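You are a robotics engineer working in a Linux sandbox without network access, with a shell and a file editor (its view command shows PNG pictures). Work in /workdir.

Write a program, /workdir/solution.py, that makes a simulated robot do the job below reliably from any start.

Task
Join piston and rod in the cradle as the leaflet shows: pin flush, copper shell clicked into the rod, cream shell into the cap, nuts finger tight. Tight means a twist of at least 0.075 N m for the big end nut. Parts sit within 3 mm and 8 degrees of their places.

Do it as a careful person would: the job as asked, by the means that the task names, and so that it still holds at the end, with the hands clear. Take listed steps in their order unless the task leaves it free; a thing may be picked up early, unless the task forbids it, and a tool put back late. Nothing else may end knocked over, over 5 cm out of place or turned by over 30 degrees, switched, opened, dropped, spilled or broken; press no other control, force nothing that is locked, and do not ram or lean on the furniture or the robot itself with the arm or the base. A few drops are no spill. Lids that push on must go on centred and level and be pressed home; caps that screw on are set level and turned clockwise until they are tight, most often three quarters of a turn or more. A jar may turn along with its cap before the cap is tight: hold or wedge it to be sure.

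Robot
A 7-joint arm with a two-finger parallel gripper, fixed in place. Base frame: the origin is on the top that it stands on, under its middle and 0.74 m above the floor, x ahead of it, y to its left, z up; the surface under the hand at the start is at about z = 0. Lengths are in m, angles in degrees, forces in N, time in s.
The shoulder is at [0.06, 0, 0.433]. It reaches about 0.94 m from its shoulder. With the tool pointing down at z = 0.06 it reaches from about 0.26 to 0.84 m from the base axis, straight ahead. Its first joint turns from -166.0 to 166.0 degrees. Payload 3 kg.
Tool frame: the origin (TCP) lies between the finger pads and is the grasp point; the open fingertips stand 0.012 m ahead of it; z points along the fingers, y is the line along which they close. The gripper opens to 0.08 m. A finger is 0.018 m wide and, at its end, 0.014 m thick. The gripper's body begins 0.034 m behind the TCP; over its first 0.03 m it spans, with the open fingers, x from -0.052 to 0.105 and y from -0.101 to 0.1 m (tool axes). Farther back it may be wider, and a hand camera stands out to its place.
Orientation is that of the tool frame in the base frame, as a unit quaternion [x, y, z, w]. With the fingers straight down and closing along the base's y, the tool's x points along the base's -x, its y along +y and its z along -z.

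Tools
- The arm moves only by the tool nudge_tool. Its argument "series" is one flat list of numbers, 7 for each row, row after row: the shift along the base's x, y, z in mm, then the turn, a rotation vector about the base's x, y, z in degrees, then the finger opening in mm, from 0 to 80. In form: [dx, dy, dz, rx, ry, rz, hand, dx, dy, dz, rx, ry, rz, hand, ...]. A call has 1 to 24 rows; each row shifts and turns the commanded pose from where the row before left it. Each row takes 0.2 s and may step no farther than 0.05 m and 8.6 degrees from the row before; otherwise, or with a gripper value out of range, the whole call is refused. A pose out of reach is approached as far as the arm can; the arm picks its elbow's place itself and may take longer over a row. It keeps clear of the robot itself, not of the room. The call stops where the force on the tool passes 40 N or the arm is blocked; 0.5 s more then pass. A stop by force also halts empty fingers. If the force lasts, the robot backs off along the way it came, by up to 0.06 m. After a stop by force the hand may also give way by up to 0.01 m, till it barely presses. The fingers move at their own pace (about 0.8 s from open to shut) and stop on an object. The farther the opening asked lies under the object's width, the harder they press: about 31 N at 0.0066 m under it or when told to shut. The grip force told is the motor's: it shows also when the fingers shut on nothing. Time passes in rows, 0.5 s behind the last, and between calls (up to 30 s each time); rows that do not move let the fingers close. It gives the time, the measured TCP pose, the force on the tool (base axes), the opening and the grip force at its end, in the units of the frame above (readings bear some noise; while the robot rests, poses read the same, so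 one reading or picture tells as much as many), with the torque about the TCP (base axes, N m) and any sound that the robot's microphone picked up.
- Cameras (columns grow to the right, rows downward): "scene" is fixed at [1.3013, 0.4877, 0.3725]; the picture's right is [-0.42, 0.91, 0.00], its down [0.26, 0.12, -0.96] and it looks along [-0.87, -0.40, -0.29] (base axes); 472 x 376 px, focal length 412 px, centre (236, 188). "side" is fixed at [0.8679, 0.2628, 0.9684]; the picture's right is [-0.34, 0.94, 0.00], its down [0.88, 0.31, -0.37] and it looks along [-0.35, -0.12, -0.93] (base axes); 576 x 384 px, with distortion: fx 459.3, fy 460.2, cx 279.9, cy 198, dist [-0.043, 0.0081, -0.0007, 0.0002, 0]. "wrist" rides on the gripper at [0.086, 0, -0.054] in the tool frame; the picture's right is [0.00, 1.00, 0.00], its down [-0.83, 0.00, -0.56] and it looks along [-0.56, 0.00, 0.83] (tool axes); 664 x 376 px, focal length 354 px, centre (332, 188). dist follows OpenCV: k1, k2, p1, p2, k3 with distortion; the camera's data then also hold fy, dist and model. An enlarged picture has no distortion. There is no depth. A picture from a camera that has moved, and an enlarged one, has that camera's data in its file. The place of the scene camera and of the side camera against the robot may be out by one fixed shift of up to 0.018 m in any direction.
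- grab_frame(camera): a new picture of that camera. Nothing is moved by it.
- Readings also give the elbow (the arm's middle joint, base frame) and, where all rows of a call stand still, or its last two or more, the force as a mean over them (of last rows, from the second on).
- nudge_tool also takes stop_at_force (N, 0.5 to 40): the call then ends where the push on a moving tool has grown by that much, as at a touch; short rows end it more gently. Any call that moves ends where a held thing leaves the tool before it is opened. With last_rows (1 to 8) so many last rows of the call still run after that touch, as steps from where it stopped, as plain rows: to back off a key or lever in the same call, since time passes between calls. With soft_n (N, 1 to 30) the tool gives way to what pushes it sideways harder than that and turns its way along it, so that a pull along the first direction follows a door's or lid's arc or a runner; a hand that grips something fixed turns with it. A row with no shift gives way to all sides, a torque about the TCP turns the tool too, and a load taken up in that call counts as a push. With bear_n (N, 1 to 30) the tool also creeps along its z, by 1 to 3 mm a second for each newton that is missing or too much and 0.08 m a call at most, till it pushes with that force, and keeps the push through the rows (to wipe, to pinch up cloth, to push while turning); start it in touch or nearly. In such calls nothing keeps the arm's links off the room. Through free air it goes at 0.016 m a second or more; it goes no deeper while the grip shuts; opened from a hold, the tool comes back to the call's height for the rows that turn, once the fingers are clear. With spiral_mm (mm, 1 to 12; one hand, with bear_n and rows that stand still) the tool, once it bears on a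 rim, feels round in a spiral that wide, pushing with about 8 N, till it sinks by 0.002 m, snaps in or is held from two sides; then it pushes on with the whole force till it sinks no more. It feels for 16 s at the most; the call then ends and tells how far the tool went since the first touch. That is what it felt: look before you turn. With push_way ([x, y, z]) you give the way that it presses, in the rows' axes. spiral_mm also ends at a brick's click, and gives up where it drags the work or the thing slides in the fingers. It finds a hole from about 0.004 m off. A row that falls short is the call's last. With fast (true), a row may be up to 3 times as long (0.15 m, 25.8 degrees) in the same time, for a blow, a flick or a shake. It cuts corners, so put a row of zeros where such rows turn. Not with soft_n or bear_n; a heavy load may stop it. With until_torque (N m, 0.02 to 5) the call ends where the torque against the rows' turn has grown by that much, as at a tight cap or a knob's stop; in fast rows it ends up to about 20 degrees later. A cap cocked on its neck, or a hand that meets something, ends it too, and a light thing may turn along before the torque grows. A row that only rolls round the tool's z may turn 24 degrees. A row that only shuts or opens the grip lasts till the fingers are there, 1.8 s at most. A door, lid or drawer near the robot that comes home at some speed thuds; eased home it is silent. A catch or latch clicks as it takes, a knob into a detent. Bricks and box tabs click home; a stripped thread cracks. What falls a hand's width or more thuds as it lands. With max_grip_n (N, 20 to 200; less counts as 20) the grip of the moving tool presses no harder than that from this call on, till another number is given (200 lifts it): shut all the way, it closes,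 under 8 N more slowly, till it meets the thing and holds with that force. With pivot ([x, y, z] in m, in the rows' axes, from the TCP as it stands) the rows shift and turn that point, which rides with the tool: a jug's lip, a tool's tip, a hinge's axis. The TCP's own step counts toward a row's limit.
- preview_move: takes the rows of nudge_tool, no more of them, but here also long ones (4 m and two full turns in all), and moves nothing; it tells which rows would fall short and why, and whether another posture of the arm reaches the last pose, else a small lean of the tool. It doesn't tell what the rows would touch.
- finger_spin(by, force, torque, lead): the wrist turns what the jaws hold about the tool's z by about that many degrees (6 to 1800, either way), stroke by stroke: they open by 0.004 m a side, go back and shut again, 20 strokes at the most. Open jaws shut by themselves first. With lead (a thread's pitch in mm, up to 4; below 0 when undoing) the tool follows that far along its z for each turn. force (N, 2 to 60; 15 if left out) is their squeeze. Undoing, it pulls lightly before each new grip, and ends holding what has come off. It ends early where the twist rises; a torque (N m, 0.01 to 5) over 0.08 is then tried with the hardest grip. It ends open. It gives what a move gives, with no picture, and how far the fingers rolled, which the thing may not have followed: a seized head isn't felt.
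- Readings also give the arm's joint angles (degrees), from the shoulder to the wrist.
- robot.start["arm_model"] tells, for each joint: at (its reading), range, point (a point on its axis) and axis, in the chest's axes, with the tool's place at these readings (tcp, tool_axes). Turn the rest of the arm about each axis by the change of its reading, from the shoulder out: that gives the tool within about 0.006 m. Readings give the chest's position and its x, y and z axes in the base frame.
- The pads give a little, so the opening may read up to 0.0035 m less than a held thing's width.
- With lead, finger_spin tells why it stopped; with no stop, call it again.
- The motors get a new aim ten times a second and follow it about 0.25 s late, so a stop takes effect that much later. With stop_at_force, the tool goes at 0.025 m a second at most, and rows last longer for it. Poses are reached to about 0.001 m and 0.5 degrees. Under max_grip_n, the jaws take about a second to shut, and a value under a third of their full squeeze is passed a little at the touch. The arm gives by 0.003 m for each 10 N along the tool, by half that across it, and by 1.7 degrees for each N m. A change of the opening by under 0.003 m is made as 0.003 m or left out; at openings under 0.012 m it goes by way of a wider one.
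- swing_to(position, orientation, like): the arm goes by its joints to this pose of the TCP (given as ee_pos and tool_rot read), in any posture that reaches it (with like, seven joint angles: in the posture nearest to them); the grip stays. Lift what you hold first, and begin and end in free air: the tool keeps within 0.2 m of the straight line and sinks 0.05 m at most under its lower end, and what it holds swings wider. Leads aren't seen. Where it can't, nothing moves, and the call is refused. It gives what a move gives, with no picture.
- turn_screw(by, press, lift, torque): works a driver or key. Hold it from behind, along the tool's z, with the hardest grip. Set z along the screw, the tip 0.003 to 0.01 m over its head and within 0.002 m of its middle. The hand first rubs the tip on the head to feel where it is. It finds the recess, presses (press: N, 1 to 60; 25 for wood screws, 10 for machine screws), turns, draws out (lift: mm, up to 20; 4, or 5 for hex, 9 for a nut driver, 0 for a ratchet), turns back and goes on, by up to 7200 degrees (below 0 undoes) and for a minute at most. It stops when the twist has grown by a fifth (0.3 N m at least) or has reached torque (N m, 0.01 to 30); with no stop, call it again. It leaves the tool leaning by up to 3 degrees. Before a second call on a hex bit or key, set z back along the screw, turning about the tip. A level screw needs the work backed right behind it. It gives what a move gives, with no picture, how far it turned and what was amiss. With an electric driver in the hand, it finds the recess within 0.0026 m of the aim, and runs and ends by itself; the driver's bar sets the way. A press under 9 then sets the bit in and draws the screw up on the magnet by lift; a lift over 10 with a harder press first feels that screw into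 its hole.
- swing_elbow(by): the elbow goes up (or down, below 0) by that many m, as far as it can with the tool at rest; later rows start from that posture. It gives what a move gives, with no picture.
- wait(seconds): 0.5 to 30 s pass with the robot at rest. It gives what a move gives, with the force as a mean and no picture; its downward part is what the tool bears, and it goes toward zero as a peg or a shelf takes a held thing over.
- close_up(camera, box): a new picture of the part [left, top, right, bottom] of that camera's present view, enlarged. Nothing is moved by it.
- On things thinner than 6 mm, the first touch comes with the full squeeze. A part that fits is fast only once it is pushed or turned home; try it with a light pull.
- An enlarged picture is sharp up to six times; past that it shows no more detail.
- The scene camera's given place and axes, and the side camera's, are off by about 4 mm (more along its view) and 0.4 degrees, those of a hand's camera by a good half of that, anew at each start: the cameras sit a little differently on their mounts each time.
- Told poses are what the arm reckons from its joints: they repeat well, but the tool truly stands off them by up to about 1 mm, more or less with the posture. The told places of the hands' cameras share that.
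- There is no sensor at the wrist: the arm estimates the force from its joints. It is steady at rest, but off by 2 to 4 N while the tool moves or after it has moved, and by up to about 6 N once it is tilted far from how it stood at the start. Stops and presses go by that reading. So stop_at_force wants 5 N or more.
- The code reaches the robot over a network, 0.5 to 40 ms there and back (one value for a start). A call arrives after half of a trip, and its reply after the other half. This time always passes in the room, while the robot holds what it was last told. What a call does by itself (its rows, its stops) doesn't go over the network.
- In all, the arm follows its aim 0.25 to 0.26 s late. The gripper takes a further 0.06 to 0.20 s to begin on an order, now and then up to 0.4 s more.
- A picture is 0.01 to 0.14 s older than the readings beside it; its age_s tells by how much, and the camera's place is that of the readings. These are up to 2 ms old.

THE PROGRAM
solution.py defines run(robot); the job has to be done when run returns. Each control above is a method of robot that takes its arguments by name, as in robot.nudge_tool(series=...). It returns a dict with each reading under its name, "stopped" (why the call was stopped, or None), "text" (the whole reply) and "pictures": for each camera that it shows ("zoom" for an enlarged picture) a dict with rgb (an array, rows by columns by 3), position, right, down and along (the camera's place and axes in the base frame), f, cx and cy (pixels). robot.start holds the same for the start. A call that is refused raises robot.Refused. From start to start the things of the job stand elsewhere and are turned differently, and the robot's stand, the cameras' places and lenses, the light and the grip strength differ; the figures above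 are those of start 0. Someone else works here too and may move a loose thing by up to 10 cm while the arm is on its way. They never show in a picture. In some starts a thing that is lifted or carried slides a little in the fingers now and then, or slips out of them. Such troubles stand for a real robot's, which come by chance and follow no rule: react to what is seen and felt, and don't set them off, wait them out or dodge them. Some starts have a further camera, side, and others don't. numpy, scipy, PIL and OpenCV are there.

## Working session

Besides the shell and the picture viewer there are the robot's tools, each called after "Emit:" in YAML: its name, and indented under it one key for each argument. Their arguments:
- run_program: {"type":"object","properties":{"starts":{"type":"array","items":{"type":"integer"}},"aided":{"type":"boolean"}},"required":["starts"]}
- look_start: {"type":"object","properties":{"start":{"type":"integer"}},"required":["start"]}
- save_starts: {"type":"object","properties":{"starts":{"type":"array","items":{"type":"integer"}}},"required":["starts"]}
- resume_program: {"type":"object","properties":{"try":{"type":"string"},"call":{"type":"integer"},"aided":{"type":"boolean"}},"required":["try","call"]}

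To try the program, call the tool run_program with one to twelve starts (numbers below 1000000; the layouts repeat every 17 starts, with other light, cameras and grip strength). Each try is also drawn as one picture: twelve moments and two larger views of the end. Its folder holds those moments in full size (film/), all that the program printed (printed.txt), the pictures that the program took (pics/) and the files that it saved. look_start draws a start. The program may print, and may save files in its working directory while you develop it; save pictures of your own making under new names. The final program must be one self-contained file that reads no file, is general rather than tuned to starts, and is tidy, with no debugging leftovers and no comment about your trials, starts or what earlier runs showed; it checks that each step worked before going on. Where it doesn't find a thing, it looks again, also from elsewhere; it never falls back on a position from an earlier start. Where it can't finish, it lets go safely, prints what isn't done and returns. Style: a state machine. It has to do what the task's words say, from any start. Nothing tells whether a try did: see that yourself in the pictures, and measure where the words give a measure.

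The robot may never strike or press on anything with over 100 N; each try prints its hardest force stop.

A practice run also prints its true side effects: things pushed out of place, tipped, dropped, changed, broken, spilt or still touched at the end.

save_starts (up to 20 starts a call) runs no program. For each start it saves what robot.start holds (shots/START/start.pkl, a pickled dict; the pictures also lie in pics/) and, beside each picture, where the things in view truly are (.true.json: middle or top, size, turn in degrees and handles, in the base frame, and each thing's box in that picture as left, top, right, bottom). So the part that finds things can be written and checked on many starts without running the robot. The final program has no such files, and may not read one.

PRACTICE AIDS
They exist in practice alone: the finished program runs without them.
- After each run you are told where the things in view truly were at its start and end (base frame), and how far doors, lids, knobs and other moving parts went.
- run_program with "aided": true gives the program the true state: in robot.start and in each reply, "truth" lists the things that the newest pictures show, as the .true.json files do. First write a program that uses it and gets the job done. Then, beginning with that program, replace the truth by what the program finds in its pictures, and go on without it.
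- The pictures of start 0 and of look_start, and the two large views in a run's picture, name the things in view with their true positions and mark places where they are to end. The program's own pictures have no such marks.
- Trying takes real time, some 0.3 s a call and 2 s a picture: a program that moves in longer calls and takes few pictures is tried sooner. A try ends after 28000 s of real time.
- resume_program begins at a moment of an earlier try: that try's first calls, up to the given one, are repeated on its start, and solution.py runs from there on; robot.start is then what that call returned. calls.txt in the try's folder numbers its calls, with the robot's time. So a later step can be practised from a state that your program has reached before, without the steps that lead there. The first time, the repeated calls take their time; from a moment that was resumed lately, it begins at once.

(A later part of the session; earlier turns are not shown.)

```bash
tail -n 60 /tmp/f1.txt /tmp/f2.txt | cut -c1-240; cat /workdir/src/d_arm.py
```

```text
==> /tmp/f1.txt <==
0 OK 78s swings 302 | Sea:pis c2.6 9s | Sta:rod c3.7 | Ins:pin c3.4 | Lay:cop c3.6 | Cli:cop c2.1 | Lay:cre c2.8 | Cli:cre c0.8 | Lay:cap c5.1 | Fit:cap c2.0 | Lay:fir c3.6 | Run:fir c2.1 | Run:sec c2.1
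1 OK 72s swings 317 | Sea:pis c2.8 | Sta:rod c4.0 | Ins:pin c4.4 | Lay:cop c4.3 | Cli:cop c2.2 | Lay:cre c4.7 | Cli:cre c0.4 | Lay:cap c8.9 | Fit:cap c1.7 | Lay:fir c5.1 | Run:fir c1.9 | Lay:sec c3.2 | Run:sec c1.9
2 OK 53s swings 256 | Sea:pis c3.0 | Sta:rod c3.9 | Ins:pin c3.8 | Cli:cop c2.1 | Cli:cre c0.7 | Lay:cap c6.1 | Fit:cap c2.0 | Run:fir c2.0 | Lay:sec c5.5 | Run:sec c1.9
3 OK 87s swings 384 | Sea:pis c3.0 | Sta:rod c4.0 | Ins:pin c4.3 | Lay:cop c3.6 | Cli:cop c2.3 | Lay:cap c3.4 | Cli:cre c0.8 | Lay:cap c4.3 | Fit:cap c2.2 | Lay:fir c3.2 | Run:fir c2.3 | Lay:sec c3.5 9s | Lay:sec c5.2 | Run:sec c2.3
4 OK 54s swings 267 | Sea:pis c3.2 | Sta:rod c3.9 | Ins:pin c3.8 | Cli:cop c2.1 | Lay:cap c3.8 | Cli:cre c0.8 | Lay:cap c7.7 | Fit:cap c1.9 | Run:fir c1.9 | Run:sec c2.1
5 OK 64s swings 334 | Sea:pis c3.4 | Sta:rod c4.0 | Ins:pin c3.3 | Lay:cop c4.9 | Cli:cop c2.3 | Lay:cre c4.0 | Cli:cre c1.7 | Lay:cap c5.7 | Fit:cap c1.5 | Run:fir c4.8 | Run:sec c2.5
6 OK 69s swings 325 | Sea:pis c2.4 | Sta:rod c3.9 | Ins:pin c4.6 | Cli:cop c2.1 | Lay:cre c4.1 9s | Cli:cre c1.0 11s | Lay:cap c7.2 7s | Fit:cap c1.9 | Run:fir c2.0 | Run:sec c2.0
7 OK 59s swings 290 | Sea:pis c2.8 | Sta:rod c3.8 | Ins:pin c3.9 | Lay:cop c3.9 | Cli:cop c2.0 | Cli:cre c2.2 | Lay:cap c6.3 | Fit:cap c1.9 | Run:fir c2.2 | Run:sec c4.3
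8 OK 93s swings 324 | Sea:pis c3.2 | Cle:cop c9.1 skew 18s | Cle:sec c5.9 skew 7s | Sta:rod c3.9 | Ins:pin c3.6 | Cli:cop c3.1 | Lay:cap c5.1 | Cli:cre c1.0 | Lay:cap c7.2 | Fit:cap c1.9 | Lay:fir c3.6 6s | Run:fir c2.0 | Run:sec c5.0

==> /tmp/f2.txt <==
9 OK 64s swings 283 | Sea:pis c2.4 | Sta:rod c3.7 | Ins:pin c3.5 | Lay:cop c3.9 | Cli:cop c2.2 | Lay:cre c3.2 | Cli:cre c0.6 | Lay:cap c5.2 | Fit:cap c1.7 | Run:fir c3.6 | Lay:sec c3.0 | Run:sec c2.1
10 OK 59s swings 281 | Lay:pis c4.4 | Sea:pis c2.4 | Sta:rod c4.8 | Lay:pin c6.0 6s | Ins:pin c0.8 | Cli:cop c2.1 | Cli:cre c0.8 | Lay:cap c8.5 | Fit:cap c2.2 | Run:fir c2.1 | Run:sec c2.0
11 OK 53s swings 272 | Sea:pis c3.0 | Sta:rod c3.7 | Ins:pin c3.7 | Cli:cop c2.3 | Cli:cre c0.8 | Lay:cap c6.5 | Fit:cap c1.6 | Run:fir c2.4 | Lay:sec c2.8 6s | Run:sec c2.1
12 OK 62s swings 283 | Sea:pis c5.2 | Sta:rod c3.8 | Ins:pin c3.8 | Cli:cop c3.6 | Cli:cre c0.8 | Lay:cap c3.9 | Fit:cap c1.9 | Lay:fir c4.1 | Run:fir c2.0 | Lay:sec c5.6 | Run:sec c2.0
13 OK 95s swings 368 | Sea:pis c2.2 | Sta:rod c4.1 | Ins:pin c3.6 | Lay:cop c2.8 | Cli:cop c2.3 | Lay:cre c3.2 | Cli:cre c0.8 | Lay:cap c3.4 10s | Lay:cap c5.4 | Fit:cap c2.2 | Run:fir c2.1 | Lay:sec c3.0 | Run:sec c2.1
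14 OK 64s swings 294 | Sea:pis c2.5 | Sta:rod c4.0 | Ins:pin c4.5 | Lay:cop c4.7 | Cli:cop c2.0 | Lay:cap c5.3 | Cli:cre c0.9 | Lay:cap c6.9 | Fit:cap c2.0 | Run:fir c2.0 | Lay:sec c4.3 | Run:sec c2.1
15 OK 63s swings 290 | Sea:pis c2.7 | Lay:rod c7.7 | Sta:rod c3.2 | Ins:pin c3.0 | Cli:cop c2.3 | Lay:cap c3.9 | Cli:cre c0.7 | Lay:cap c6.3 | Fit:cap c1.9 | Run:fir c2.0 | Run:sec c2.1
16 OK 63s swings 288 | Sea:pis c3.1 | Sta:rod c3.9 | Ins:pin c3.1 | Lay:cop c3.6 | Cli:cop c2.2 | Cli:cre c0.7 | Lay:cap c6.3 | Fit:cap c1.7 | Lay:fir c3.6 | Run:fir c2.1 | Run:sec c2.3


# --------------------------------------------------------------------------------------- arm

class Setback(Exception):
    """A step did not work out and has to be looked at again."""


class Unreachable(Setback):
    """The arm has no clear way to a pose."""


class Stuck(Setback):
    """A part does not go into its place."""


class Lost(Setback):
    """A part is not where it was thought to be."""

    def __init__(self, part, how):
        super().__init__(f'the {part.name} {how}')
        self.part = part


class Kinematics:
    """The arm's geometry, for choosing postures before it moves."""
    READY = np.radians([0, 10, 0, 125, 0, 55, -45])
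    SWEEP = np.array([1, 1, 1, 1, 0.7, 0.7, 0.3])       # how much room each joint's turn takes

    def __init__(self, start):
        model, chest = start['arm_model'], np.array(start['chest position'])
        self.rest, self.limits = np.radians(model['at']), np.radians(model['range'])
        self.points, self.axes = np.array(model['point']) + chest, unit(np.array(model['axis']))
        self.tool = pose(np.array(model['tcp']) + chest,
                         Rotation.from_matrix(np.transpose(model['tool_axes'])).as_matrix())
        self.limits = self.limits + np.radians([3, -3])
        self.limits[1, 0] = np.radians(-60)
        self.limits[2] = np.radians([-75, 75])
        self.limits[3, 0] = np.radians(38)
        elbow, wrist = self.points[3], self.points[5]
        along = unit(wrist - elbow)
        across = unit(self.axes[5] - along * (along @ self.axes[5]))
        forearm = pose(wrist, np.c_[np.cross(across, along), across, along])
        self.forearm = Boxes([[-55, 55, -60, 125, -200, 50], [-65, 65, -65, 65, -400, -200]]).at(forearm)

    def chain(self, q):
        """The motion of each link away from the rest posture, for an array of postures."""
        links, T = [], np.eye(4)
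        for angles, axis, point in zip((q - self.rest).T, self.axes, self.points):
            K = np.cross(np.eye(3), axis)
            joint = np.tile(np.eye(4), (len(q), 1, 1))
            joint[:, :3, :3] += np.sin(angles)[:, None, None] * K + (1 - np.cos(angles))[:, None, None] * K @ K
            joint[:, :3, 3] = point - joint[:, :3, :3] @ point
            T = T @ joint
            links.append(T)
        return np.stack(links, 1)

    def tools(self, q):
        return self.chain(np.asarray(q))[:, -1] @ self.tool

    def strain(self, q):
        """How awkward postures are: near a limit, with the elbow aside or the wrist straight."""
        room = np.degrees(np.minimum(q - self.limits[:, 0], self.limits[:, 1] - q))
        return (2 * np.exp(-room / [10, 10, 10, 5, 10, 10, 12]).sum(1) + 0.5 * q[:, 2] ** 2 + 0.05 * q[:, 4] ** 2
                + np.exp(-(q[:, 5] + np.radians(10)).clip(0) / 0.3))

    def solve(self, targets, q, ease=0.15):
        """Postures that reach the targets, starting from q, and which of them do."""
        targets, q = np.reshape(targets, (-1, 4, 4)), np.array(q, float).reshape(-1, 7)
        for round_ in range(45):
            links = self.chain(q)
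            tool = links[:, -1] @ self.tool
            spin = Rotation.from_matrix(targets[:, :3, :3] @ tool[:, :3, :3].transpose(0, 2, 1)).as_rotvec()
            error = np.c_[targets[:, :3, 3] - tool[:, :3, 3], 0.3 * spin]
            axes = (links[..., :3, :3] @ self.axes[..., None])[..., 0]
            points = (links[..., :3, :3] @ self.points[..., None])[..., 0] + links[..., :3, 3]
            J = np.concatenate([np.cross(axes, tool[:, None, :3, 3] - points), 0.3 * axes], 2)
            relief = np.zeros_like(q)
            if round_ < 35:
                base = self.strain(q)
                relief = ease * np.transpose([(base - self.strain(q + 1e-3 * e)) / 1e-3 for e in np.eye(7)])
                relief = relief.clip(-0.2, 0.2)
            rest = error - (relief[:, None] @ J)[:, 0]
            step = relief + (J @ np.linalg.solve(J.transpose(0, 2, 1) @ J + 3e-4 * np.eye(6), rest[..., None]))[..., 0]
            q = np.clip(q + step / np.maximum(np.abs(step).max(1, keepdims=True) / 0.4, 1), *self.limits.T)
        return q, np.linalg.norm(error, axis=1) < 1 * MM

    def postures(self, targets, obstacles):
        """The least awkward clear posture for each target, and its strain (infinite if there is none)."""
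        targets = np.reshape(targets, (-1, 4, 4))
        wrists = np.radians([(0, -150), (0, 30), (90, -120), (-90, -120), (90, 0), (-90, 60)])
        seeds = np.tile(self.READY, (len(targets), len(wrists), 1))
        seeds[..., 0] = np.arctan2(targets[:, 1, 3], targets[:, 0, 3] - self.points[0, 0])[:, None]
        seeds[..., [4, 6]] = wrists
        q, reached = self.solve(np.repeat(targets, len(wrists), 0), seeds)
        reached[reached] = self.clear(q[reached], obstacles, 10)
        strain = np.where(reached, self.strain(q), np.inf).reshape(len(targets), -1)
        best = np.arange(len(targets)), strain.argmin(1)
        return q.reshape(seeds.shape)[best], strain[best]

    def ways_out(self, q):
        """A posture, and others that draw its tool back, lift it or take it farther from the shoulder."""
        tool = self.tools([q])[0]
        outward = unit((tool[:3, 3] - self.points[0]) * [1, 1, 0])
        targets = [moved(tool @ shift(z=-back), (up * EZ + out * outward) * MM)
                   for back, up, out in product((0, 50), (0, 50, 100, 160, 230, 320), (0, 45, 90, 160, -80))][1:]
        postures, reached = self.solve(targets, [q] * len(targets), ease=0.03)
        raised = [q - np.radians([0, shoulder, 0, elbow, 0, 0, 0])
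                  for shoulder, elbow in product((10, 25, 45), (0, 15, 35))]
        return np.vstack([q, postures[reached], np.clip(raised, *self.limits.T)])

    def effort(self, ways, peril):
        """What it costs to go through each series of postures, with a load's peril at the places that it passes."""
        effort = np.linalg.norm(np.diff(ways, axis=1) * self.SWEEP, axis=2).sum(1)
        if peril and len(ways):
            q = np.linspace(ways[:, :-1], ways[:, 1:], 4)
            places = np.array([self.tools(some.reshape(-1, 7))[:, :3, 3] for some in q]).reshape(*q.shape[:3], 3)
            stretches = np.linalg.norm(np.diff(places, axis=0), axis=3)
            effort += 12 * (stretches * peril((places[1:] + places[:-1]) / 2)).sum((0, 2))
        return effort

    def clear(self, q, obstacles, margin=0):
        """Whether the forearm keeps off the obstacles and the hand off the forearm."""
        if not len(q):
            return np.zeros(0, bool)
        links = self.chain(q)
        hand = np.linalg.inv(links[:, 4]) @ links[:, 6] @ self.tool
        return (self.forearm.gap(links[:, 4], obstacles) > margin) & (HAND.gap(hand, self.forearm) > margin)


class Arm:
    """The robot's moves and pictures, in poses."""

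    def __init__(self, robot):
        self.robot = robot
        self.kinematics = Kinematics(robot.start)
        self.lens = robot.start['pictures']['wrist']
        self.correction = np.eye(4)
        self.grip = 80.0
        self.snapped = False    # whether a snap has been heard
        self.read(robot.start)
        self.aim = self.pose

    def read(self, reply):
        self.reply = reply
        self.pose = pose(reply['ee_pos'], Rotation.from_quat(reply['tool_rot']).as_matrix())
        self.q = np.radians(reply['joint angles'])
        self.opening = reply['opening'] / MM
        self.force = np.array(reply['force'])
        self.snapped |= any(line.startswith('heard') and 'snap' in line for line in reply['text'].splitlines())
        return reply

    def call(self, name, **arguments):
        try:
            return self.read(getattr(self.robot, name)(**arguments))
        except self.robot.Refused as refusal:
            raise Unreachable(f'{name} was refused: {refusal}')

    def go(self, *targets, step=20, slack=6, **options):
        """Move straight through the targets, by step mm a row; returns whether nothing stopped the arm."""
        rows, corners = [], [self.aim, *targets]
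        for last, target in zip(corners, targets):
            way = (target[:3, 3] - last[:3, 3]) / MM
            spin = Rotation.from_matrix(target[:3, :3] @ last[:3, :3].T).as_rotvec(degrees=True)
            count = int(max(np.linalg.norm(way) / step, np.linalg.norm(spin) / 6)) + 1
            rows += [[*way / count, *spin / count, self.grip]] * count
        for first in range(0, len(rows), 24):
            self.call('nudge_tool', series=np.ravel(rows[first:first + 24]).tolist(), **options)
            if self.reply['stopped']:
                break
        arrived = not self.reply['stopped'] and apart(self.pose, targets[-1])[0] < slack
        self.aim = targets[-1] if arrived else self.pose
        if len(targets) == 1 and 'line' in (self.reply['stopped'] or ''):
            along = unit(way + 1e-9)
            self.aim = moved(corners[0], along * (along @ (self.pose - corners[0])[:3, 3]))
        return arrived

    def glide(self, *targets, **options):
        """Move straight through what should be free air."""
        arrived = self.go(*targets, **options)
        if not self.reply['stopped'] and apart(self.pose, targets[-1])[0] > 0.9:
            self.aim = self.pose
            arrived = self.go(targets[-1], **options)
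        if not arrived:
            raise Setback(f'the arm was held up: {self.reply["stopped"]}')

    def press(self, target, force):
        """Touch what lies on the way to a target and push it straight down, until it snaps or bears the force."""
        unloaded = self.force
        self.go(target, step=2, stop_at_force=5)
        for _ in range(16):
            load = self.force - unloaded
            if self.snapped or load[2] > force:
                break
            if not self.go(moved(self.aim, np.r_[0.15 * load[:2], -2] * MM), slack=30):
                break

    def set_grip(self, opening, **options):
        self.grip = float(np.clip(opening, 0, 80))
        self.call('nudge_tool', series=[0, 0, 0, 0, 0, 0, self.grip], **options)

    def swing(self, target, q):
        self.call('swing_to', position=target[:3, 3].tolist(), like=np.degrees(q).tolist(),
                  orientation=Rotation.from_matrix(target[:3, :3]).as_quat().tolist())
        arrived = not self.reply['stopped'] and apart(self.pose, target)[0] < 6
        self.aim = target if arrived else self.pose
        if not arrived:
            raise Setback(f'the arm was held up: {self.reply["stopped"]}')

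    def ease(self, target, q):
        """Swing in short stages: that keeps the arm close to its way, and too slow to throw a part that slips."""
        for between in np.linspace(self.q, q, int(apart(self.pose, target)[0] / 30) + 2)[1:-1]:
            with suppress(Unreachable):
                self.swing(self.kinematics.tools([between])[0], between)
        self.swing(target, q)

    def route(self, goal, obstacles, load, peril, rise):
        """A clear way to a goal posture: out, across at least rise m higher, and in again.

        Returns the postures along it, and the room (mm) that it leaves.
        """
        arm = self.kinematics
        body = HAND + WRIST + fingers(self.opening) + load
        ends = arm.tools([self.q, goal])
        end_gaps = body.gaps(ends, obstacles)
        slopes = np.where(end_gaps < -5, 0.6, 0.1)
        exits, entries = arm.ways_out(self.q), arm.ways_out(goal)
        stops = np.vstack([exits, entries])

        @cache
        def clear(first, second, margin):
            way = np.linspace(stops[first], stops[second], int(np.abs(stops[first] - stops[second]).max() / 0.04) + 2)
            tools = arm.tools(way)
            travelled = np.linalg.norm(tools[:, None, :3, 3] - ends[:, :3, 3], axis=2) / MM
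            needed = np.minimum(end_gaps - 1 + slopes * travelled[..., None], margin).min(1)
            between = way[travelled.min(1) > 15]
            return (body.gaps(tools, obstacles) > needed).all() and arm.clear(between, obstacles).all()

        def leg(first, second):
            return np.linspace(first, second, int(np.ceil(np.abs((second - first) * arm.SWEEP).max() / 0.8)) + 1)[1:]

        heights = arm.tools(stops)[:, 2, 3]
        ways = [(0, out, back, len(exits)) for out in range(len(exits)) for back in range(len(exits), len(stops))
                if min(heights[[out, back]] - ends[:, 2, 3]) > rise]
        order = np.argsort(arm.effort(stops[np.array(ways, int).reshape(-1, 4)], peril), kind='stable')
        for margin in (25, 12, 4):
            begun = (ways[k] for k in order if clear(*ways[k][:2], margin) and clear(*ways[k][2:], margin))
            for way in islice(begun, 300):
                if clear(*way[1:3], margin):
                    return [q for a, b in zip(way, way[1:]) for q in leg(stops[a], stops[b])][:-1], margin
        raise Unreachable('there is no clear way for the arm')

    def travel(self, target, goal, obstacles, load=Boxes(), peril=None):
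        """Take the tool and its load to a pose and posture without touching anything, if need be by a higher way."""
        for rise in (-1, 0.09, 0.2):
            with suppress(Unreachable):
                postures, margin = self.route(goal, obstacles, load, peril, rise)
                move = self.ease if peril or margin < 20 else self.swing
                for q in postures:
                    move(self.kinematics.tools([q])[0], q)
                return move(target, goal)
        raise Unreachable('the arm finds no way to its goal')

    def travel_to_best(self, targets, costs, obstacles):
        """Go to the cheapest of some poses that the arm can reach."""
        targets = np.array(targets)
        room = (HAND + WRIST + fingers(self.opening)).gap(targets, obstacles)
        costs = np.where(room > 12, costs + 3 * np.exp(-room / 15), np.inf)
        short = np.argsort(costs)[:min(np.isfinite(costs).sum(), 200)]
        if len(short):
            q, strain = self.kinematics.postures(targets[short], obstacles)
            total = costs[short] + strain + 0.25 * np.abs((q - self.q) * [1, 1, 1, 1, 1, 1, 0.5]).sum(1)
            for k in np.argsort(total)[:min(np.isfinite(total).sum(), 5)]:
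                with suppress(Unreachable):
                    return self.travel(targets[short[k]], q[k], obstacles)
        raise Unreachable('the arm cannot get to a place to look from')

    @property
    def mount(self):
        return MOUNT @ self.correction

    def drift(self, view):
        """How far the tool's told place lies from where a fitted view puts it."""
        return (self.pose - view.pose @ inverse(self.mount))[:3, 3]

    def enlarged(self, box):
        return self.robot.close_up(camera='wrist', box=[int(edge) for edge in box])['pictures']['zoom']

    def view(self, picture):
        view = View(picture, self.correction)
        view.tool = self.pose
        view.hand = fingers(self.opening).grown(0.4).at(inverse(self.mount))
        return view

    def picture(self, middle=None, radius=0.0):
        """A view of the hand camera, enlarged on a sphere if one is given."""
        lens, size = self.lens, np.array(self.lens['rgb'].shape[1::-1])
        if middle is not None:
            local = apply(inverse(self.pose @ self.mount), middle)
            half = size / 2 * max(2 * lens['f'] * radius / max(local[2], 0.02) / size[1], 1 / 6)
            if half[0] < 0.45 * size[0]:
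                centre = [lens['cx'], lens['cy']] + lens['f'] * local[:2] / max(local[2], 0.02)
                centre = np.clip(centre, half, size - half)
                return self.view(self.enlarged(np.round(np.r_[centre - half, centre + half])))
        return self.view(self.robot.grab_frame(camera='wrist')['pictures']['wrist'])

    def mosaic(self):
        """The camera's whole view, put together from its four enlarged quarters."""
        height, width = np.array(self.lens['rgb'].shape[:2]) // 2
        tiles = [[self.enlarged([x, y, x + width, y + height]) for x in (0, width)] for y in (0, height)]
        halves = [stitch(*[np.swapaxes(tile['rgb'], 0, 1) for tile in row]).swapaxes(0, 1) for row in tiles]
        return self.view({**tiles[0][0], 'rgb': stitch(*halves)})

    def camera_at(self, target, distance, heading, dip):
        """The tool's pose that points the camera at a target, along a heading and downward by dip degrees."""
        camera = pose(target) @ turn(z=heading) @ turn(y=90 + dip) @ turn(z=90) @ shift(z=-distance)
        return camera @ inverse(self.mount)
```

```bash
cd /workdir && cp solution.py dev/final_045.py && md5sum solution.py; pgrep -af "fake.py|drops.py"; df -h /workdir | tail -1
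```

```text
05b58fa1f055d430440a4e44670f493b  solution.py
/dev/vda        252G  9.5G   72G  12% /
```

Emit:
run_program:
  starts: [823,827,828,830,831,921,922,926]

```text
start 823: the program ran to its end; ended at 1402 s after 763 calls; force stops 0; side effects: none; picture: runs/045_start823/film.png
truly, at the start (base frame, m): slipper piston middle [0.273, 0.211, 0.036], turned -168.0 degrees; forged rod middle [0.344, 0.068, 0.022], turned -52.0 degrees; bright piston pin middle [0.569, 0.449, 0.02], turned -41.0 degrees; big end cap middle [0.496, 0.183, 0.027], turned 169.0 degrees; copper rod shell middle [0.506, 0.374, 0.023], turned 141.0 degrees; cream cap shell middle [0.443, 0.435, 0.023], turned 18.0 degrees; big end nut middle [0.755, 0.339, 0.007], turned 176.0 degrees; big end nut middle [0.523, 0.1, 0.007], turned 127.0 degrees; piston cradle middle [0.414, 0.279, 0.089], turned 45.0 degrees; piston job board middle [0.428, 0.265, 0.012], turned 45.0 degrees
truly, at the end (base frame, m): slipper piston middle [0.414, 0.279, 0.069], turned -136.0 degrees; forged rod middle [0.408, 0.284, 0.132], turned -136.0 degrees; bright piston pin middle [0.414, 0.279, 0.071], turned 134.0 degrees; big end cap middle [0.403, 0.29, 0.19], turned -136.0 degrees; copper rod shell middle [0.405, 0.287, 0.164], turned -136.0 degrees; cream cap shell middle [0.403, 0.29, 0.186], turned -136.0 degrees; big end nut middle [0.382, 0.312, 0.198], turned 119.0 degrees; big end nut middle [0.422, 0.27, 0.205], turned 118.0 degrees; piston cradle middle [0.414, 0.28, 0.089], turned 45.0 degrees
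Setback: the copper shell has slipped out of the fingers.
Piston and rod are joined.

start 827: the program ran to its end; ended at 1159 s after 609 calls; force stops 1, the hardest at 40 N; side effects: none; picture: runs/045_start827/film.png
truly, at the start (base frame, m): slipper piston middle [0.23, -0.14, 0.036], turned 0.0 degrees; forged rod middle [0.241, -0.245, 0.022], turned -98.0 degrees; bright piston pin middle [0.67, -0.135, 0.02], turned -87.0 degrees; big end cap middle [0.581, -0.101, 0.027], turned -56.0 degrees; copper rod shell middle [0.598, -0.176, 0.023], turned 74.0 degrees; cream cap shell middle [0.622, -0.354, 0.011], turned 136.0 degrees; big end nut middle [0.507, -0.283, 0.019], turned 94.0 degrees; big end nut middle [0.453, -0.336, 0.007], turned 57.0 degrees; piston cradle middle [0.44, -0.145, 0.089], turned 0.0 degrees; piston job board middle [0.44, -0.165, 0.012], turned 0.0 degrees
truly, at the end (base frame, m): slipper piston middle [0.44, -0.145, 0.069], turned -1.0 degrees; forged rod middle [0.44, -0.138, 0.132], turned 179.0 degrees; bright piston pin middle [0.44, -0.146, 0.071], turned -91.0 degrees; big end cap middle [0.44, -0.13, 0.19], turned -1.0 degrees; copper rod shell middle [0.44, -0.134, 0.164], turned 179.0 degrees; cream cap shell middle [0.44, -0.13, 0.186], turned 178.0 degrees; big end nut middle [0.439, -0.158, 0.205], turned 70.0 degrees; big end nut middle [0.44, -0.1, 0.198], turned 13.0 degrees; piston cradle middle [0.44, -0.145, 0.089], turned 0.0 degrees
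Piston and rod are joined.

start 828: the program ran to its end; ended at 1426 s after 774 calls; force stops 0; side effects: none; picture: runs/045_start828/film.png
truly, at the start (base frame, m): slipper piston middle [0.303, 0.178, 0.036], turned -63.0 degrees; forged rod middle [0.344, 0.068, 0.022], turned -52.0 degrees; bright piston pin middle [0.569, 0.449, 0.02], turned -41.0 degrees; big end cap middle [0.501, 0.072, 0.015], turned -44.0 degrees; copper rod shell middle [0.486, 0.148, 0.023], turned -59.0 degrees; cream cap shell middle [0.599, 0.231, 0.023], turned 44.0 degrees; big end nut middle [0.738, 0.458, 0.007], turned 135.0 degrees; big end nut middle [0.615, 0.551, 0.007], turned 171.0 degrees; piston cradle middle [0.414, 0.279, 0.089], turned 45.0 degrees; piston job board middle [0.428, 0.265, 0.012], turned 45.0 degrees
truly, at the end (base frame, m): slipper piston middle [0.414, 0.279, 0.069], turned 44.0 degrees; forged rod middle [0.408, 0.284, 0.132], turned -136.0 degrees; bright piston pin middle [0.413, 0.278, 0.071], turned -45.0 degrees; big end cap middle [0.402, 0.29, 0.19], turned 43.0 degrees; copper rod shell middle [0.405, 0.287, 0.164], turned -136.0 degrees; cream cap shell middle [0.403, 0.29, 0.186], turned 44.0 degrees; big end nut middle [0.382, 0.312, 0.198], turned -60.0 degrees; big end nut middle [0.422, 0.269, 0.205], turned -121.0 degrees; piston cradle middle [0.413, 0.279, 0.089], turned 45.0 degrees
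Setback: the first nut is not where it seemed to be.
Piston and rod are joined.

start 830: the program ran to its end; ended at 1352 s after 716 calls; force stops 0; side effects: none; picture: runs/045_start830/film.png
truly, at the start (base frame, m): slipper piston middle [0.277, 0.241, 0.036], turned 45.0 degrees; forged rod middle [0.309, 0.104, 0.022], turned -52.0 degrees; bright piston pin middle [0.534, 0.485, 0.02], turned -42.0 degrees; big end cap middle [0.686, 0.507, 0.015], turned -167.0 degrees; copper rod shell middle [0.457, 0.125, 0.011], turned 102.0 degrees; cream cap shell middle [0.41, 0.176, 0.023], turned -178.0 degrees; big end nut middle [0.538, 0.21, 0.007], turned 69.0 degrees; big end nut middle [0.616, 0.265, 0.007], turned -103.0 degrees; piston cradle middle [0.378, 0.315, 0.089], turned 45.0 degrees; piston job board middle [0.392, 0.301, 0.012], turned 45.0 degrees
truly, at the end (base frame, m): slipper piston middle [0.379, 0.314, 0.069], turned 44.0 degrees; forged rod middle [0.373, 0.32, 0.132], turned -136.0 degrees; bright piston pin middle [0.378, 0.314, 0.071], turned 134.0 degrees; big end cap middle [0.367, 0.326, 0.19], turned -136.0 degrees; copper rod shell middle [0.37, 0.323, 0.164], turned -137.0 degrees; cream cap shell middle [0.368, 0.325, 0.186], turned -135.0 degrees; big end nut middle [0.387, 0.305, 0.205], turned 117.0 degrees; big end nut middle [0.346, 0.347, 0.198], turned -120.0 degrees; piston cradle middle [0.378, 0.315, 0.089], turned 45.0 degrees
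Piston and rod are joined.

start 831: the program ran to its end; ended at 1367 s after 710 calls; force stops 0; side effects: none; picture: runs/045_start831/film.png
truly, at the start (base frame, m): slipper piston middle [0.362, 0.239, 0.036], turned -12.0 degrees; forged rod middle [0.203, 0.139, 0.022], turned -65.0 degrees; bright piston pin middle [0.428, 0.52, 0.02], turned -42.0 degrees; big end cap middle [0.358, 0.45, 0.027], turned 128.0 degrees; copper rod shell middle [0.605, 0.513, 0.011], turned -11.0 degrees; cream cap shell middle [0.445, 0.303, 0.023], turned 27.0 degrees; big end nut middle [0.634, 0.424, 0.007], turned 142.0 degrees; big end nut middle [0.345, 0.499, 0.019], turned 46.0 degrees; piston leaflet middle [0.07, 0.553, 0.133], turned 50.0 degrees; piston cradle middle [0.272, 0.35, 0.089], turned 45.0 degrees; piston job board middle [0.286, 0.336, 0.012], turned 45.0 degrees
truly, at the end (base frame, m): slipper piston middle [0.273, 0.35, 0.069], turned 45.0 degrees; forged rod middle [0.267, 0.355, 0.132], turned -136.0 degrees; bright piston pin middle [0.273, 0.349, 0.071], turned -45.0 degrees; big end cap middle [0.262, 0.361, 0.19], turned -135.0 degrees; copper rod shell middle [0.264, 0.358, 0.164], turned 44.0 degrees; cream cap shell middle [0.262, 0.361, 0.186], turned 45.0 degrees; big end nut middle [0.281, 0.341, 0.205], turned 118.0 degrees; big end nut middle [0.24, 0.383, 0.197], turned -13.0 degrees; piston cradle middle [0.272, 0.35, 0.089], turned 45.0 degrees
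Piston and rod are joined.

start 921: the program ran to its end; ended at 1894 s after 1105 calls; force stops 0; side effects: none; picture: runs/045_start921/film.png
truly, at the start (base frame, m): slipper piston middle [0.219, 0.31, 0.036], turned 179.0 degrees; forged rod middle [0.345, 0.241, 0.022], turned -9.0 degrees; bright piston pin middle [0.235, 0.67, 0.02], turned 2.0 degrees; big end cap middle [0.434, 0.58, 0.017], turned -51.0 degrees; copper rod shell middle [0.149, 0.565, 0.023], turned 1.0 degrees; cream cap shell middle [0.349, 0.599, 0.023], turned 28.0 degrees; big end nut middle [0.217, 0.57, 0.019], turned 40.0 degrees; big end nut middle [0.435, 0.432, 0.007], turned 175.0 degrees; piston leaflet middle [-0.088, 0.463, 0.133], turned 95.0 degrees; piston cradle middle [0.245, 0.44, 0.089], turned 90.0 degrees; piston job board middle [0.265, 0.44, 0.012], turned 90.0 degrees
truly, at the end (base frame, m): slipper piston middle [0.246, 0.44, 0.069], turned -90.0 degrees; forged rod middle [0.238, 0.44, 0.132], turned -91.0 degrees; bright piston pin middle [0.246, 0.44, 0.071], turned 0.0 degrees; big end cap middle [0.23, 0.441, 0.19], turned 89.0 degrees; copper rod shell middle [0.234, 0.44, 0.164], turned -91.0 degrees; cream cap shell middle [0.23, 0.441, 0.186], turned 89.0 degrees; big end nut middle [0.199, 0.441, 0.197], turned -136.0 degrees; big end nut middle [0.258, 0.44, 0.205], turned -135.0 degrees; piston cradle middle [0.245, 0.44, 0.089], turned 90.0 degrees
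Setback: the copper shell has slipped out of the fingers.
Setback: the copper shell is nowhere to be seen.
Setback: the first nut has slipped out of the fingers.
Piston and rod are joined.

start 922: the program ran to its end; ended at 1392 s after 768 calls; force stops 0; side effects: none; picture: runs/045_start922/film.png
truly, at the start (base frame, m): slipper piston middle [0.262, 0.134, 0.036], turned 45.0 degrees; forged rod middle [0.344, 0.068, 0.022], turned -52.0 degrees; bright piston pin middle [0.569, 0.449, 0.02], turned -42.0 degrees; big end cap middle [0.445, 0.419, 0.027], turned -160.0 degrees; copper rod shell middle [0.591, 0.276, 0.023], turned -63.0 degrees; cream cap shell middle [0.465, 0.108, 0.023], turned 58.0 degrees; big end nut middle [0.57, 0.155, 0.007], turned 156.0 degrees; big end nut middle [0.515, 0.418, 0.019], turned -18.0 degrees
truly, at the end (base frame, m): slipper piston middle [0.414, 0.279, 0.069], turned 44.0 degrees; forged rod middle [0.408, 0.284, 0.132], turned -136.0 degrees; bright piston pin middle [0.414, 0.279, 0.071], turned -46.0 degrees; big end cap middle [0.403, 0.29, 0.19], turned -136.0 degrees; copper rod shell middle [0.405, 0.287, 0.164], turned 44.0 degrees; cream cap shell middle [0.403, 0.29, 0.186], turned -136.0 degrees; big end nut middle [0.422, 0.269, 0.205], turned 117.0 degrees; big end nut middle [0.382, 0.312, 0.198], turned 118.0 degrees; piston cradle middle [0.414, 0.279, 0.089], turned 45.0 degrees
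Setback: the cap has slipped out of the fingers.
Setback: the first nut is not where it seemed to be.
Piston and rod are joined.

start 926: the program ran to its end; ended at 1494 s after 778 calls; force stops 0; side effects: none; picture: runs/045_start926/film.png
truly, at the start (base frame, m): slipper piston middle [0.262, 0.134, 0.036], turned 45.0 degrees; forged rod middle [0.344, 0.068, 0.022], turned -51.0 degrees; bright piston pin middle [0.569, 0.449, 0.02], turned -44.0 degrees; big end cap middle [0.54, 0.143, 0.021], turned 66.0 degrees; copper rod shell middle [0.76, 0.427, 0.011], turned 96.0 degrees; cream cap shell middle [0.59, 0.301, 0.023], turned 152.0 degrees; big end nut middle [0.501, 0.343, 0.019], turned -121.0 degrees; big end nut middle [0.36, 0.369, 0.019], turned 117.0 degrees; piston leaflet middle [0.18, 0.498, 0.133], turned 50.0 degrees; piston cradle middle [0.414, 0.279, 0.089], turned 45.0 degrees; piston job board middle [0.428, 0.265, 0.012], turned 45.0 degrees
truly, at the end (base frame, m): slipper piston middle [0.414, 0.279, 0.069], turned 44.0 degrees; forged rod middle [0.408, 0.284, 0.132], turned -136.0 degrees; bright piston pin middle [0.414, 0.279, 0.071], turned 134.0 degrees; big end cap middle [0.403, 0.29, 0.19], turned -136.0 degrees; copper rod shell middle [0.405, 0.287, 0.164], turned 44.0 degrees; cream cap shell middle [0.403, 0.29, 0.186], turned -137.0 degrees; big end nut middle [0.382, 0.312, 0.198], turned 179.0 degrees; big end nut middle [0.422, 0.27, 0.205], turned -2.0 degrees; piston cradle middle [0.414, 0.279, 0.089], turned 45.0 degrees
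Piston and rod are joined.
```

```bash
cd /workdir && md5sum solution.py; ls runs/045_start827; head -c 1500 runs/045_start827/calls.txt; echo; grep -n -i "force\|stop" runs/045_start827/calls.txt | cut -c1-220 | tail -40
```

```text
05b58fa1f055d430440a4e44670f493b  solution.py
calls.txt
film
film.png
pics
printed.txt
solution.py
1 1.6 s nudge_tool
2 3.6 s swing_to
3 3.6 s grab_frame
4 4.0 s close_up
5 4.6 s close_up
6 5.0 s close_up
7 6.9 s swing_to
8 6.9 s close_up
9 9.2 s swing_to
10 9.2 s close_up
11 13.7 s swing_to
12 13.7 s grab_frame
13 15.5 s swing_to
14 15.5 s grab_frame
15 19.4 s swing_to
16 22.7 s swing_to
17 22.7 s close_up
18 24.1 s nudge_tool
19 24.1 s close_up
20 25.5 s nudge_tool
21 28.5 s swing_to
22 28.5 s close_up
23 28.5 s close_up
24 28.5 s close_up
25 28.5 s close_up
26 30.5 s swing_to
27 30.5 s close_up
28 30.5 s close_up
29 30.5 s close_up
30 30.5 s close_up
31 32.6 s swing_to
32 32.6 s close_up
33 32.6 s close_up
34 32.6 s close_up
35 32.6 s close_up
36 34.8 s swing_to
37 34.8 s close_up
38 34.8 s close_up
39 34.8 s close_up
40 34.8 s close_up
41 36.6 s swing_to
42 36.6 s close_up
43 36.6 s close_up
44 36.6 s close_up
45 36.6 s close_up
46 39.6 s swing_to
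47 42.0 s swing_to
48 42.0 s close_up
49 42.0 s close_up
50 42.0 s close_up
51 42.0 s close_up
52 47.4 s swing_to
53 48.8 s swing_to
54 49.9 s swing_to
55 49.9 s close_up
56 54.4 s swing_to
57 54.4 s close_up
58 62.0 s swing_to
59 62.0 s close_up
60 65.8 s swing_to
61 68.5 s swing_to
62 71.3 s swing_to
63 71.3 s close_up
64 79.3 s swing_to
65 81.0 s swing_to
66 81.0 s close_up
67 84.7 s swing_to
68 87.4 s swing_to
69 90.0 s swing_to
70 90.0 s close_up
71 94.8 s swing_to
72 96.0 s swing_to
73 96.0 s close_up
74 100.0 s swing_to
75 102.5 s swing_to
76 105.1 s swing_to
77 105.1 s close_up
78 110.9 s swing_to
79 111.9 s swing_to
```

View /workdir/runs/045_start827/film.png

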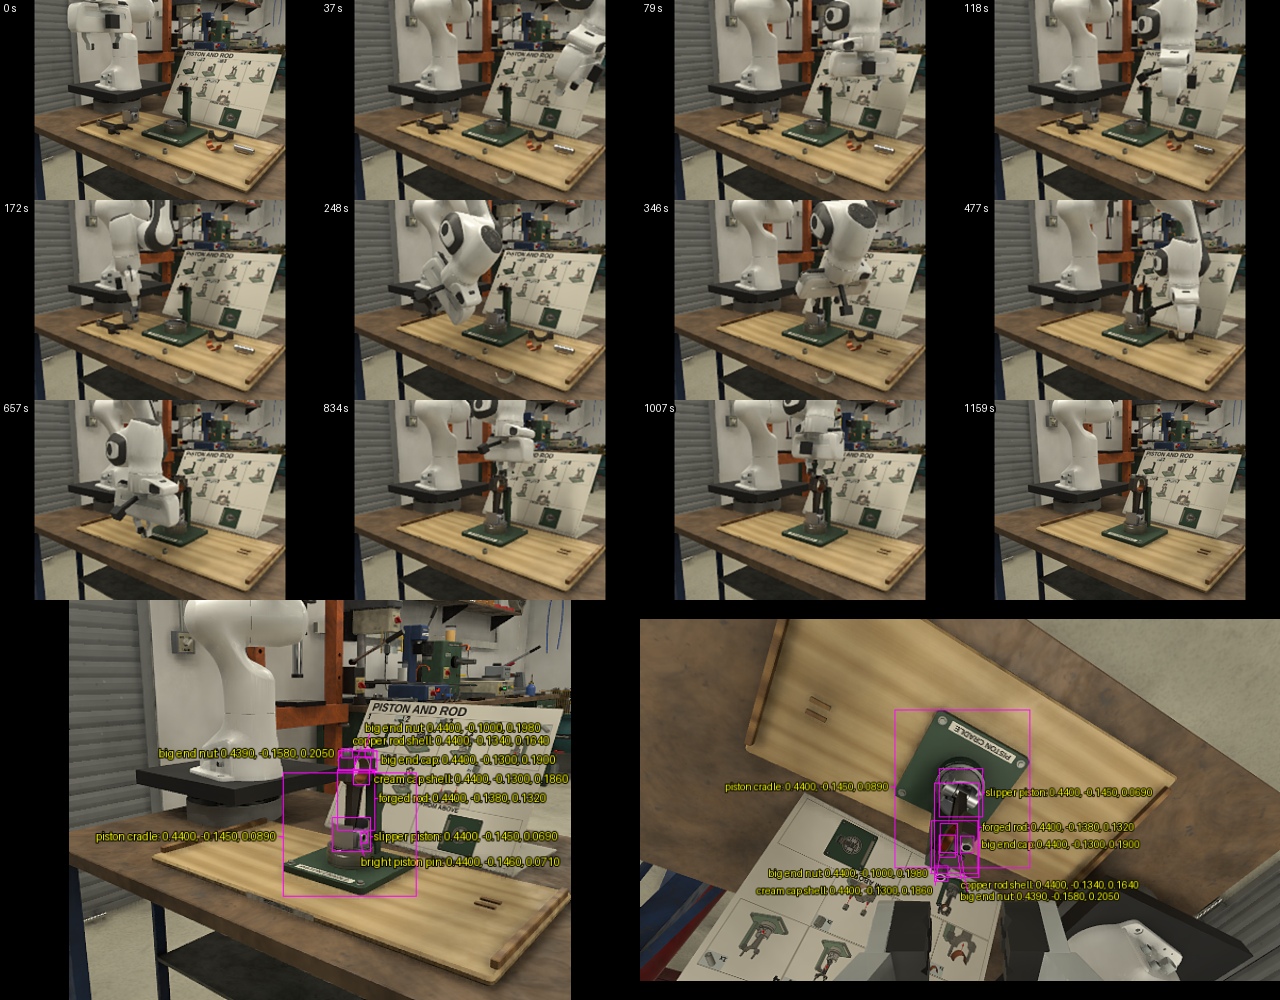

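```bash
cd /workdir && grep -H -i "passed\|40 N\|too high\|blocked" runs/0{28,29,30,31,37,39,40,41,44}_*/log.txt | cut -c1-330 | head -20; grep -h "^press" runs/0{39,40,41,44}_*/log.txt | awk '{print}' | sed 's/  */ /g' | tail -70
```

```text
runs/028_start212/log.txt: #640 nudge_tool [ 0.55 -0.56 -6.45  0.    0.    0.  ] g0 {'stop_at_force': 6} [421.6 272.9 227.7] F [0.1, -0.9, 2.4] T [-0.04, 0.22, 0.04] o12.2/35.0  stopped in row 3: FORCE's line, as far along as the tool got 
runs/029_start314/log.txt: #398 swing_to   [515.3 438.1 139.1] F [-1.1, 1.0, -4.1] T [-0.11, -0.19, 0.0] o20.0/35.7 [48, 40, -4, 108, 0, 31, 53] the force on the tool passed its limit at 40 N (the readings are from after the stop); the commanded pose is now the measured one ['stopped: the force on the tool passed its limit at 40
runs/029_start314/log.txt:Setback: the arm was held up: the force on the tool passed its limit at 40 N (the readings are from after the stop); the commanded pose is now the measured one.
runs/030_start414/log.txt: #240 nudge_tool [  1.52  -1.61 -17.86   0.     0.     0.  ] g0 {'stop_at_force': 5} [404.4 288.  170. ] F [1.7, 2.3, -0.2] T [-0.23, 0.11, 0.11] o0.0/27.0  stopped in row 8: FORCE's line, as far along as the tool got ['heard: snap']
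runs/031_start523/log.txt: #240 nudge_tool [ -0.    0.  -27.5   0.    0.   -0. ] g0 {'stop_at_force': 6} [354.7 442.7 157.3] F [4.2, 1.1, 0.3] T [0.42, -0.6, 0.12] o13.0/37.1  stopped in row 4: FORCE's line, as far along as the tool got 
runs/031_start523/log.txt: #276 swing_to   [342.2 426.8 179.5] F [1.7, -2.1, 0.0] T [-0.07, -0.19, 0.23] o26.0/37.0 [49, 27, -6, 144, 133, 71, -178] the force on the tool passed its limit at 48 N (the readings are from after the stop); the commanded pose is now the measured one ['stopped: the force on the tool passed its limit a
runs/031_start523/log.txt:Setback: the arm was held up: the force on the tool passed its limit at 48 N (the readings are from after the stop); the commanded pose is now the measured one.
runs/037_start613/log.txt: #540 nudge_tool [ 0.59 -0.56 -6.45  0.    0.    0.  ] g0 {'stop_at_force': 6} [307.9 383.4 219.2] F [0.3, 1.4, 0.8] T [0.07, -0.26, -0.02] o11.8/41.5  stopped in row 3: FORCE's line, as far along as the tool got 
runs/037_start621/log.txt: #240 nudge_tool [-20.82 -20.89  -0.01   0.     0.     0.  ] g0 {'stop_at_force': 6} [455.8 251.9  78.2] F [0.7, -1.3, 1.5] T [0.03, -0.05, -0.07] o14.6/45.4  stopped in row 12: FORCE's line, as far along as the tool got 
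runs/037_start621/log.txt: #340 nudge_tool [  1.53  -1.65 -17.86   0.     0.     0.  ] g0 {'stop_at_force': 5} [405.6 217.8 170.5] F [-0.7, -1.1, 1.3] T [0.24, 0.0, 0.03] o0.0/34.6  stopped in row 8: FORCE's line, as far along as the tool got ['heard: snap']
runs/039_start408/log.txt: #417 nudge_tool [  1.14  -1.39 -37.84  18.77  10.49   0.12] g0  [658.4 215.6  39.9] F [-2.7, -0.5, 6.4] T [-0.7, -0.27, -0.17] o39.8/31.9  stopped in row 4: the force on the tool passed its limit at 40 N (the readings are from after the stop); the commanded pose is now the measured one 
runs/039_start408/log.txt:Setback: the arm was held up: stopped in row 4: the force on the tool passed its limit at 40 N (the readings are from after the stop); the commanded pose is now the measured one.
runs/039_start624/log.txt: #140 nudge_tool [  0.   -0.  -12.2   0.    0.    0. ] g0 {'stop_at_force': 6} [414.8 277.8  81.7] F [-2.3, -0.4, 0.4] T [0.05, -0.21, -0.04] o54.0/43.7  stopped in row 5: FORCE's line, as far along as the tool got 
runs/039_start624/log.txt: #240 nudge_tool [-23.66 -23.87   0.09   0.     0.     0.  ] g0 {'stop_at_force': 6} [442.6 309.1  72.9] F [0.8, 1.8, 0.6] T [-0.09, 0.03, 0.18] o0.0/34.6  stopped in row 14: FORCE's line, as far along as the tool got 
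runs/040_start408/log.txt: #640 nudge_tool [  0.  -0. -18.   0.   0.   0.] g0 {'stop_at_force': 5} [530.9  26.8  38.3] F [-1.7, -0.8, 1.5] T [0.05, -0.23, 0.04] o0.0/26.5  stopped in row 7: FORCE's line, as far along as the tool got 
runs/040_start616/log.txt: #1017 swing_to   [433.7 254.  221.9] F [0.5, 0.2, 9.4] T [-0.15, 0.25, 0.14] o14.7/0.0 [16, 6, 15, 154, -22, 8, -28] the force on the tool passed its limit at 40 N (the readings are from after the stop); the commanded pose is now the measured one ['stopped: the force on the tool passed its limit at 40 
runs/040_start616/log.txt:  measure failed the arm was held up: the force on the tool passed its limit at 40 N (the readings are from after the stop); the commanded pose is now the measured one 1017 [-75.82   7.43  46.64]
runs/040_start715/log.txt: #540 nudge_tool [-0.44 -0.46 42.51  0.18  0.19  0.11] g0  [576.  398.5  68.2] F [-0.6, 0.3, -1.1] T [0.07, -0.08, -0.17] o0.0/30.3  stopped in row 3: the held thing left the tool; the commanded pose is now the measured one 
runs/041_start714/log.txt: #640 nudge_tool [  0.  -0. -18.   0.   0.   0.] g0 {'stop_at_force': 5} [530.3  26.3  38. ] F [-0.8, 3.2, 1.7] T [-0.45, 0.14, -0.02] o0.0/25.7  stopped in row 7: FORCE's line, as far along as the tool got 
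runs/041_start730/log.txt: #540 nudge_tool [-0.36 -0.11 -2.    0.    0.    0.  ] g0  [508.1 272.8  36.7] F [-2.4, -1.4, 17.2] T [-0.12, 0.18, 0.0] o0.0/31.5   ['heard: snap']
press [-0.64 1. 7.42] [ 0.5 -2.8 -0.3] True
press [0.7 0.59 6.99] [-4.2 -3.4 30.2] True
press [-0.02 0.35 7.31] [-1.5 0.1 2. ] True
press [0.18 0.16 7.61] [-2.6 -1.6 23.5] True
press [-0.89 -0.1 7.64] [-1.6 0. 0.7] True
press [0.62 0.24 7.12] [-3.1 -2.4 22.3] True
press [-0.65 0.33 6.94] [0.6 0.1 0.6] True
press [0.41 0.28 7.34] [-4.8 -3.2 24.3] True
press [0.21 0.82 7.48] [ 0.2 -2.1 2.8] True
press [ 0.18 -0.04 7. ] [-3.8 -3.6 25.1] True
press [-0.37 1.03 7.44] [-2.1 1.8 0.9] True
press [0.14 0.36 7.48] [-4.1 0.7 15. ] True
press [-0.94 1.32 7.62] [0.2 1.8 1.5] True
press [0.84 0.72 7.4 ] [-1.5 -3.8 22.4] True
press [-1.06 0.57 7.42] [-0.3 -0.1 2.6] True
press [0.04 0.01 7.03] [-4.4 -2.7 22.9] True
press [-0.67 0.4 7.59] [ 1.5 -1.7 5. ] True
press [0.54 0.11 7.07] [-4.5 -0.5 21. ] True
press [-0.2 1.07 6.95] [ 1.1 -1.1 1. ] True
press [-0.05 1.03 7.16] [-1. 0.8 0.9] True
press [0.58 0.63 7.22] [-1.3 -3.1 14.4] True
press [-0.43 0.82 7.76] [ 0.4 -0.8 1.7] True
press [0.18 0.54 7.54] [ 0.9 -3. 24.3] True
press [0.38 0.8 7.8 ] [0.3 1.7 0.7] True
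press [0.18 0.06 7.42] [-2.4 -0.7 14.4] True
press [-0.61 0.35 7.54] [-1.3 3.8 -0.3] True
press [-0.34 -0.14 7.21] [-2.6 3.6 16.6] True
press [0.53 0.49 6.99] [-0.1 0.8 1.6] True
press [0.83 0.51 6.82] [-4.1 -2.1 28.7] True
press [-0.38 0.87 7.54] [ 1.2 -0.4 1.9] True
press [ 0.62 -0.54 6.74] [-4.6 -0.6 22.1] True
press [-0.04 1.06 7.96] [-0.1 1.6 0.5] True
press [ 1.69 -0.28 7.27] [-2.2 -1.7 22.2] True
press [-0.64 1. 7.61] [ 0.2 -0.2 0. ] True
press [0.79 0.47 7.42] [-4.5 -2.7 20. ] True
press [-0.36 0.36 7.49] [-0.4 -1.1 -0.6] True
press [0.43 0.17 7.36] [-3.4 1.2 26.2] True
press [-0.17 0.89 7.34] [ 0.6 0.6 -1.4] True
press [0.91 0.43 7.06] [-4. -2. 25.1] True
press [-0.54 1.25 7.85] [-0.9 -0.3 -0.1] True
press [0.09 0.93 7.28] [-0.3 -2.8 25.3] True
press [-0.65 0.67 7.11] [ 0.2 -1.2 0.3] True
press [0.85 0.4 7.48] [-3.4 -4.4 19. ] True
press [-0.92 0.87 7.82] [ 0.5 -0.4 2.6] True
press [-0.23 -0.3 7.27] [-2.4 -1.4 17.2] True
press [-0.94 0.8 7.61] [ 0.3 -0.5 -1.6] True
press [0.2 0.54 7.16] [-0.9 -0.9 0.1] True
press [0.25 0.49 7.52] [-0.6 -1.4 0.3] True
press [0.01 0.65 7.22] [-0.1 0.2 1.6] True
press [-0.2 1.29 7.5 ] [-1.4 0.6 1.8] True
press [-0.39 0.75 7.82] [-0.8 -0.5 1.8] True
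```

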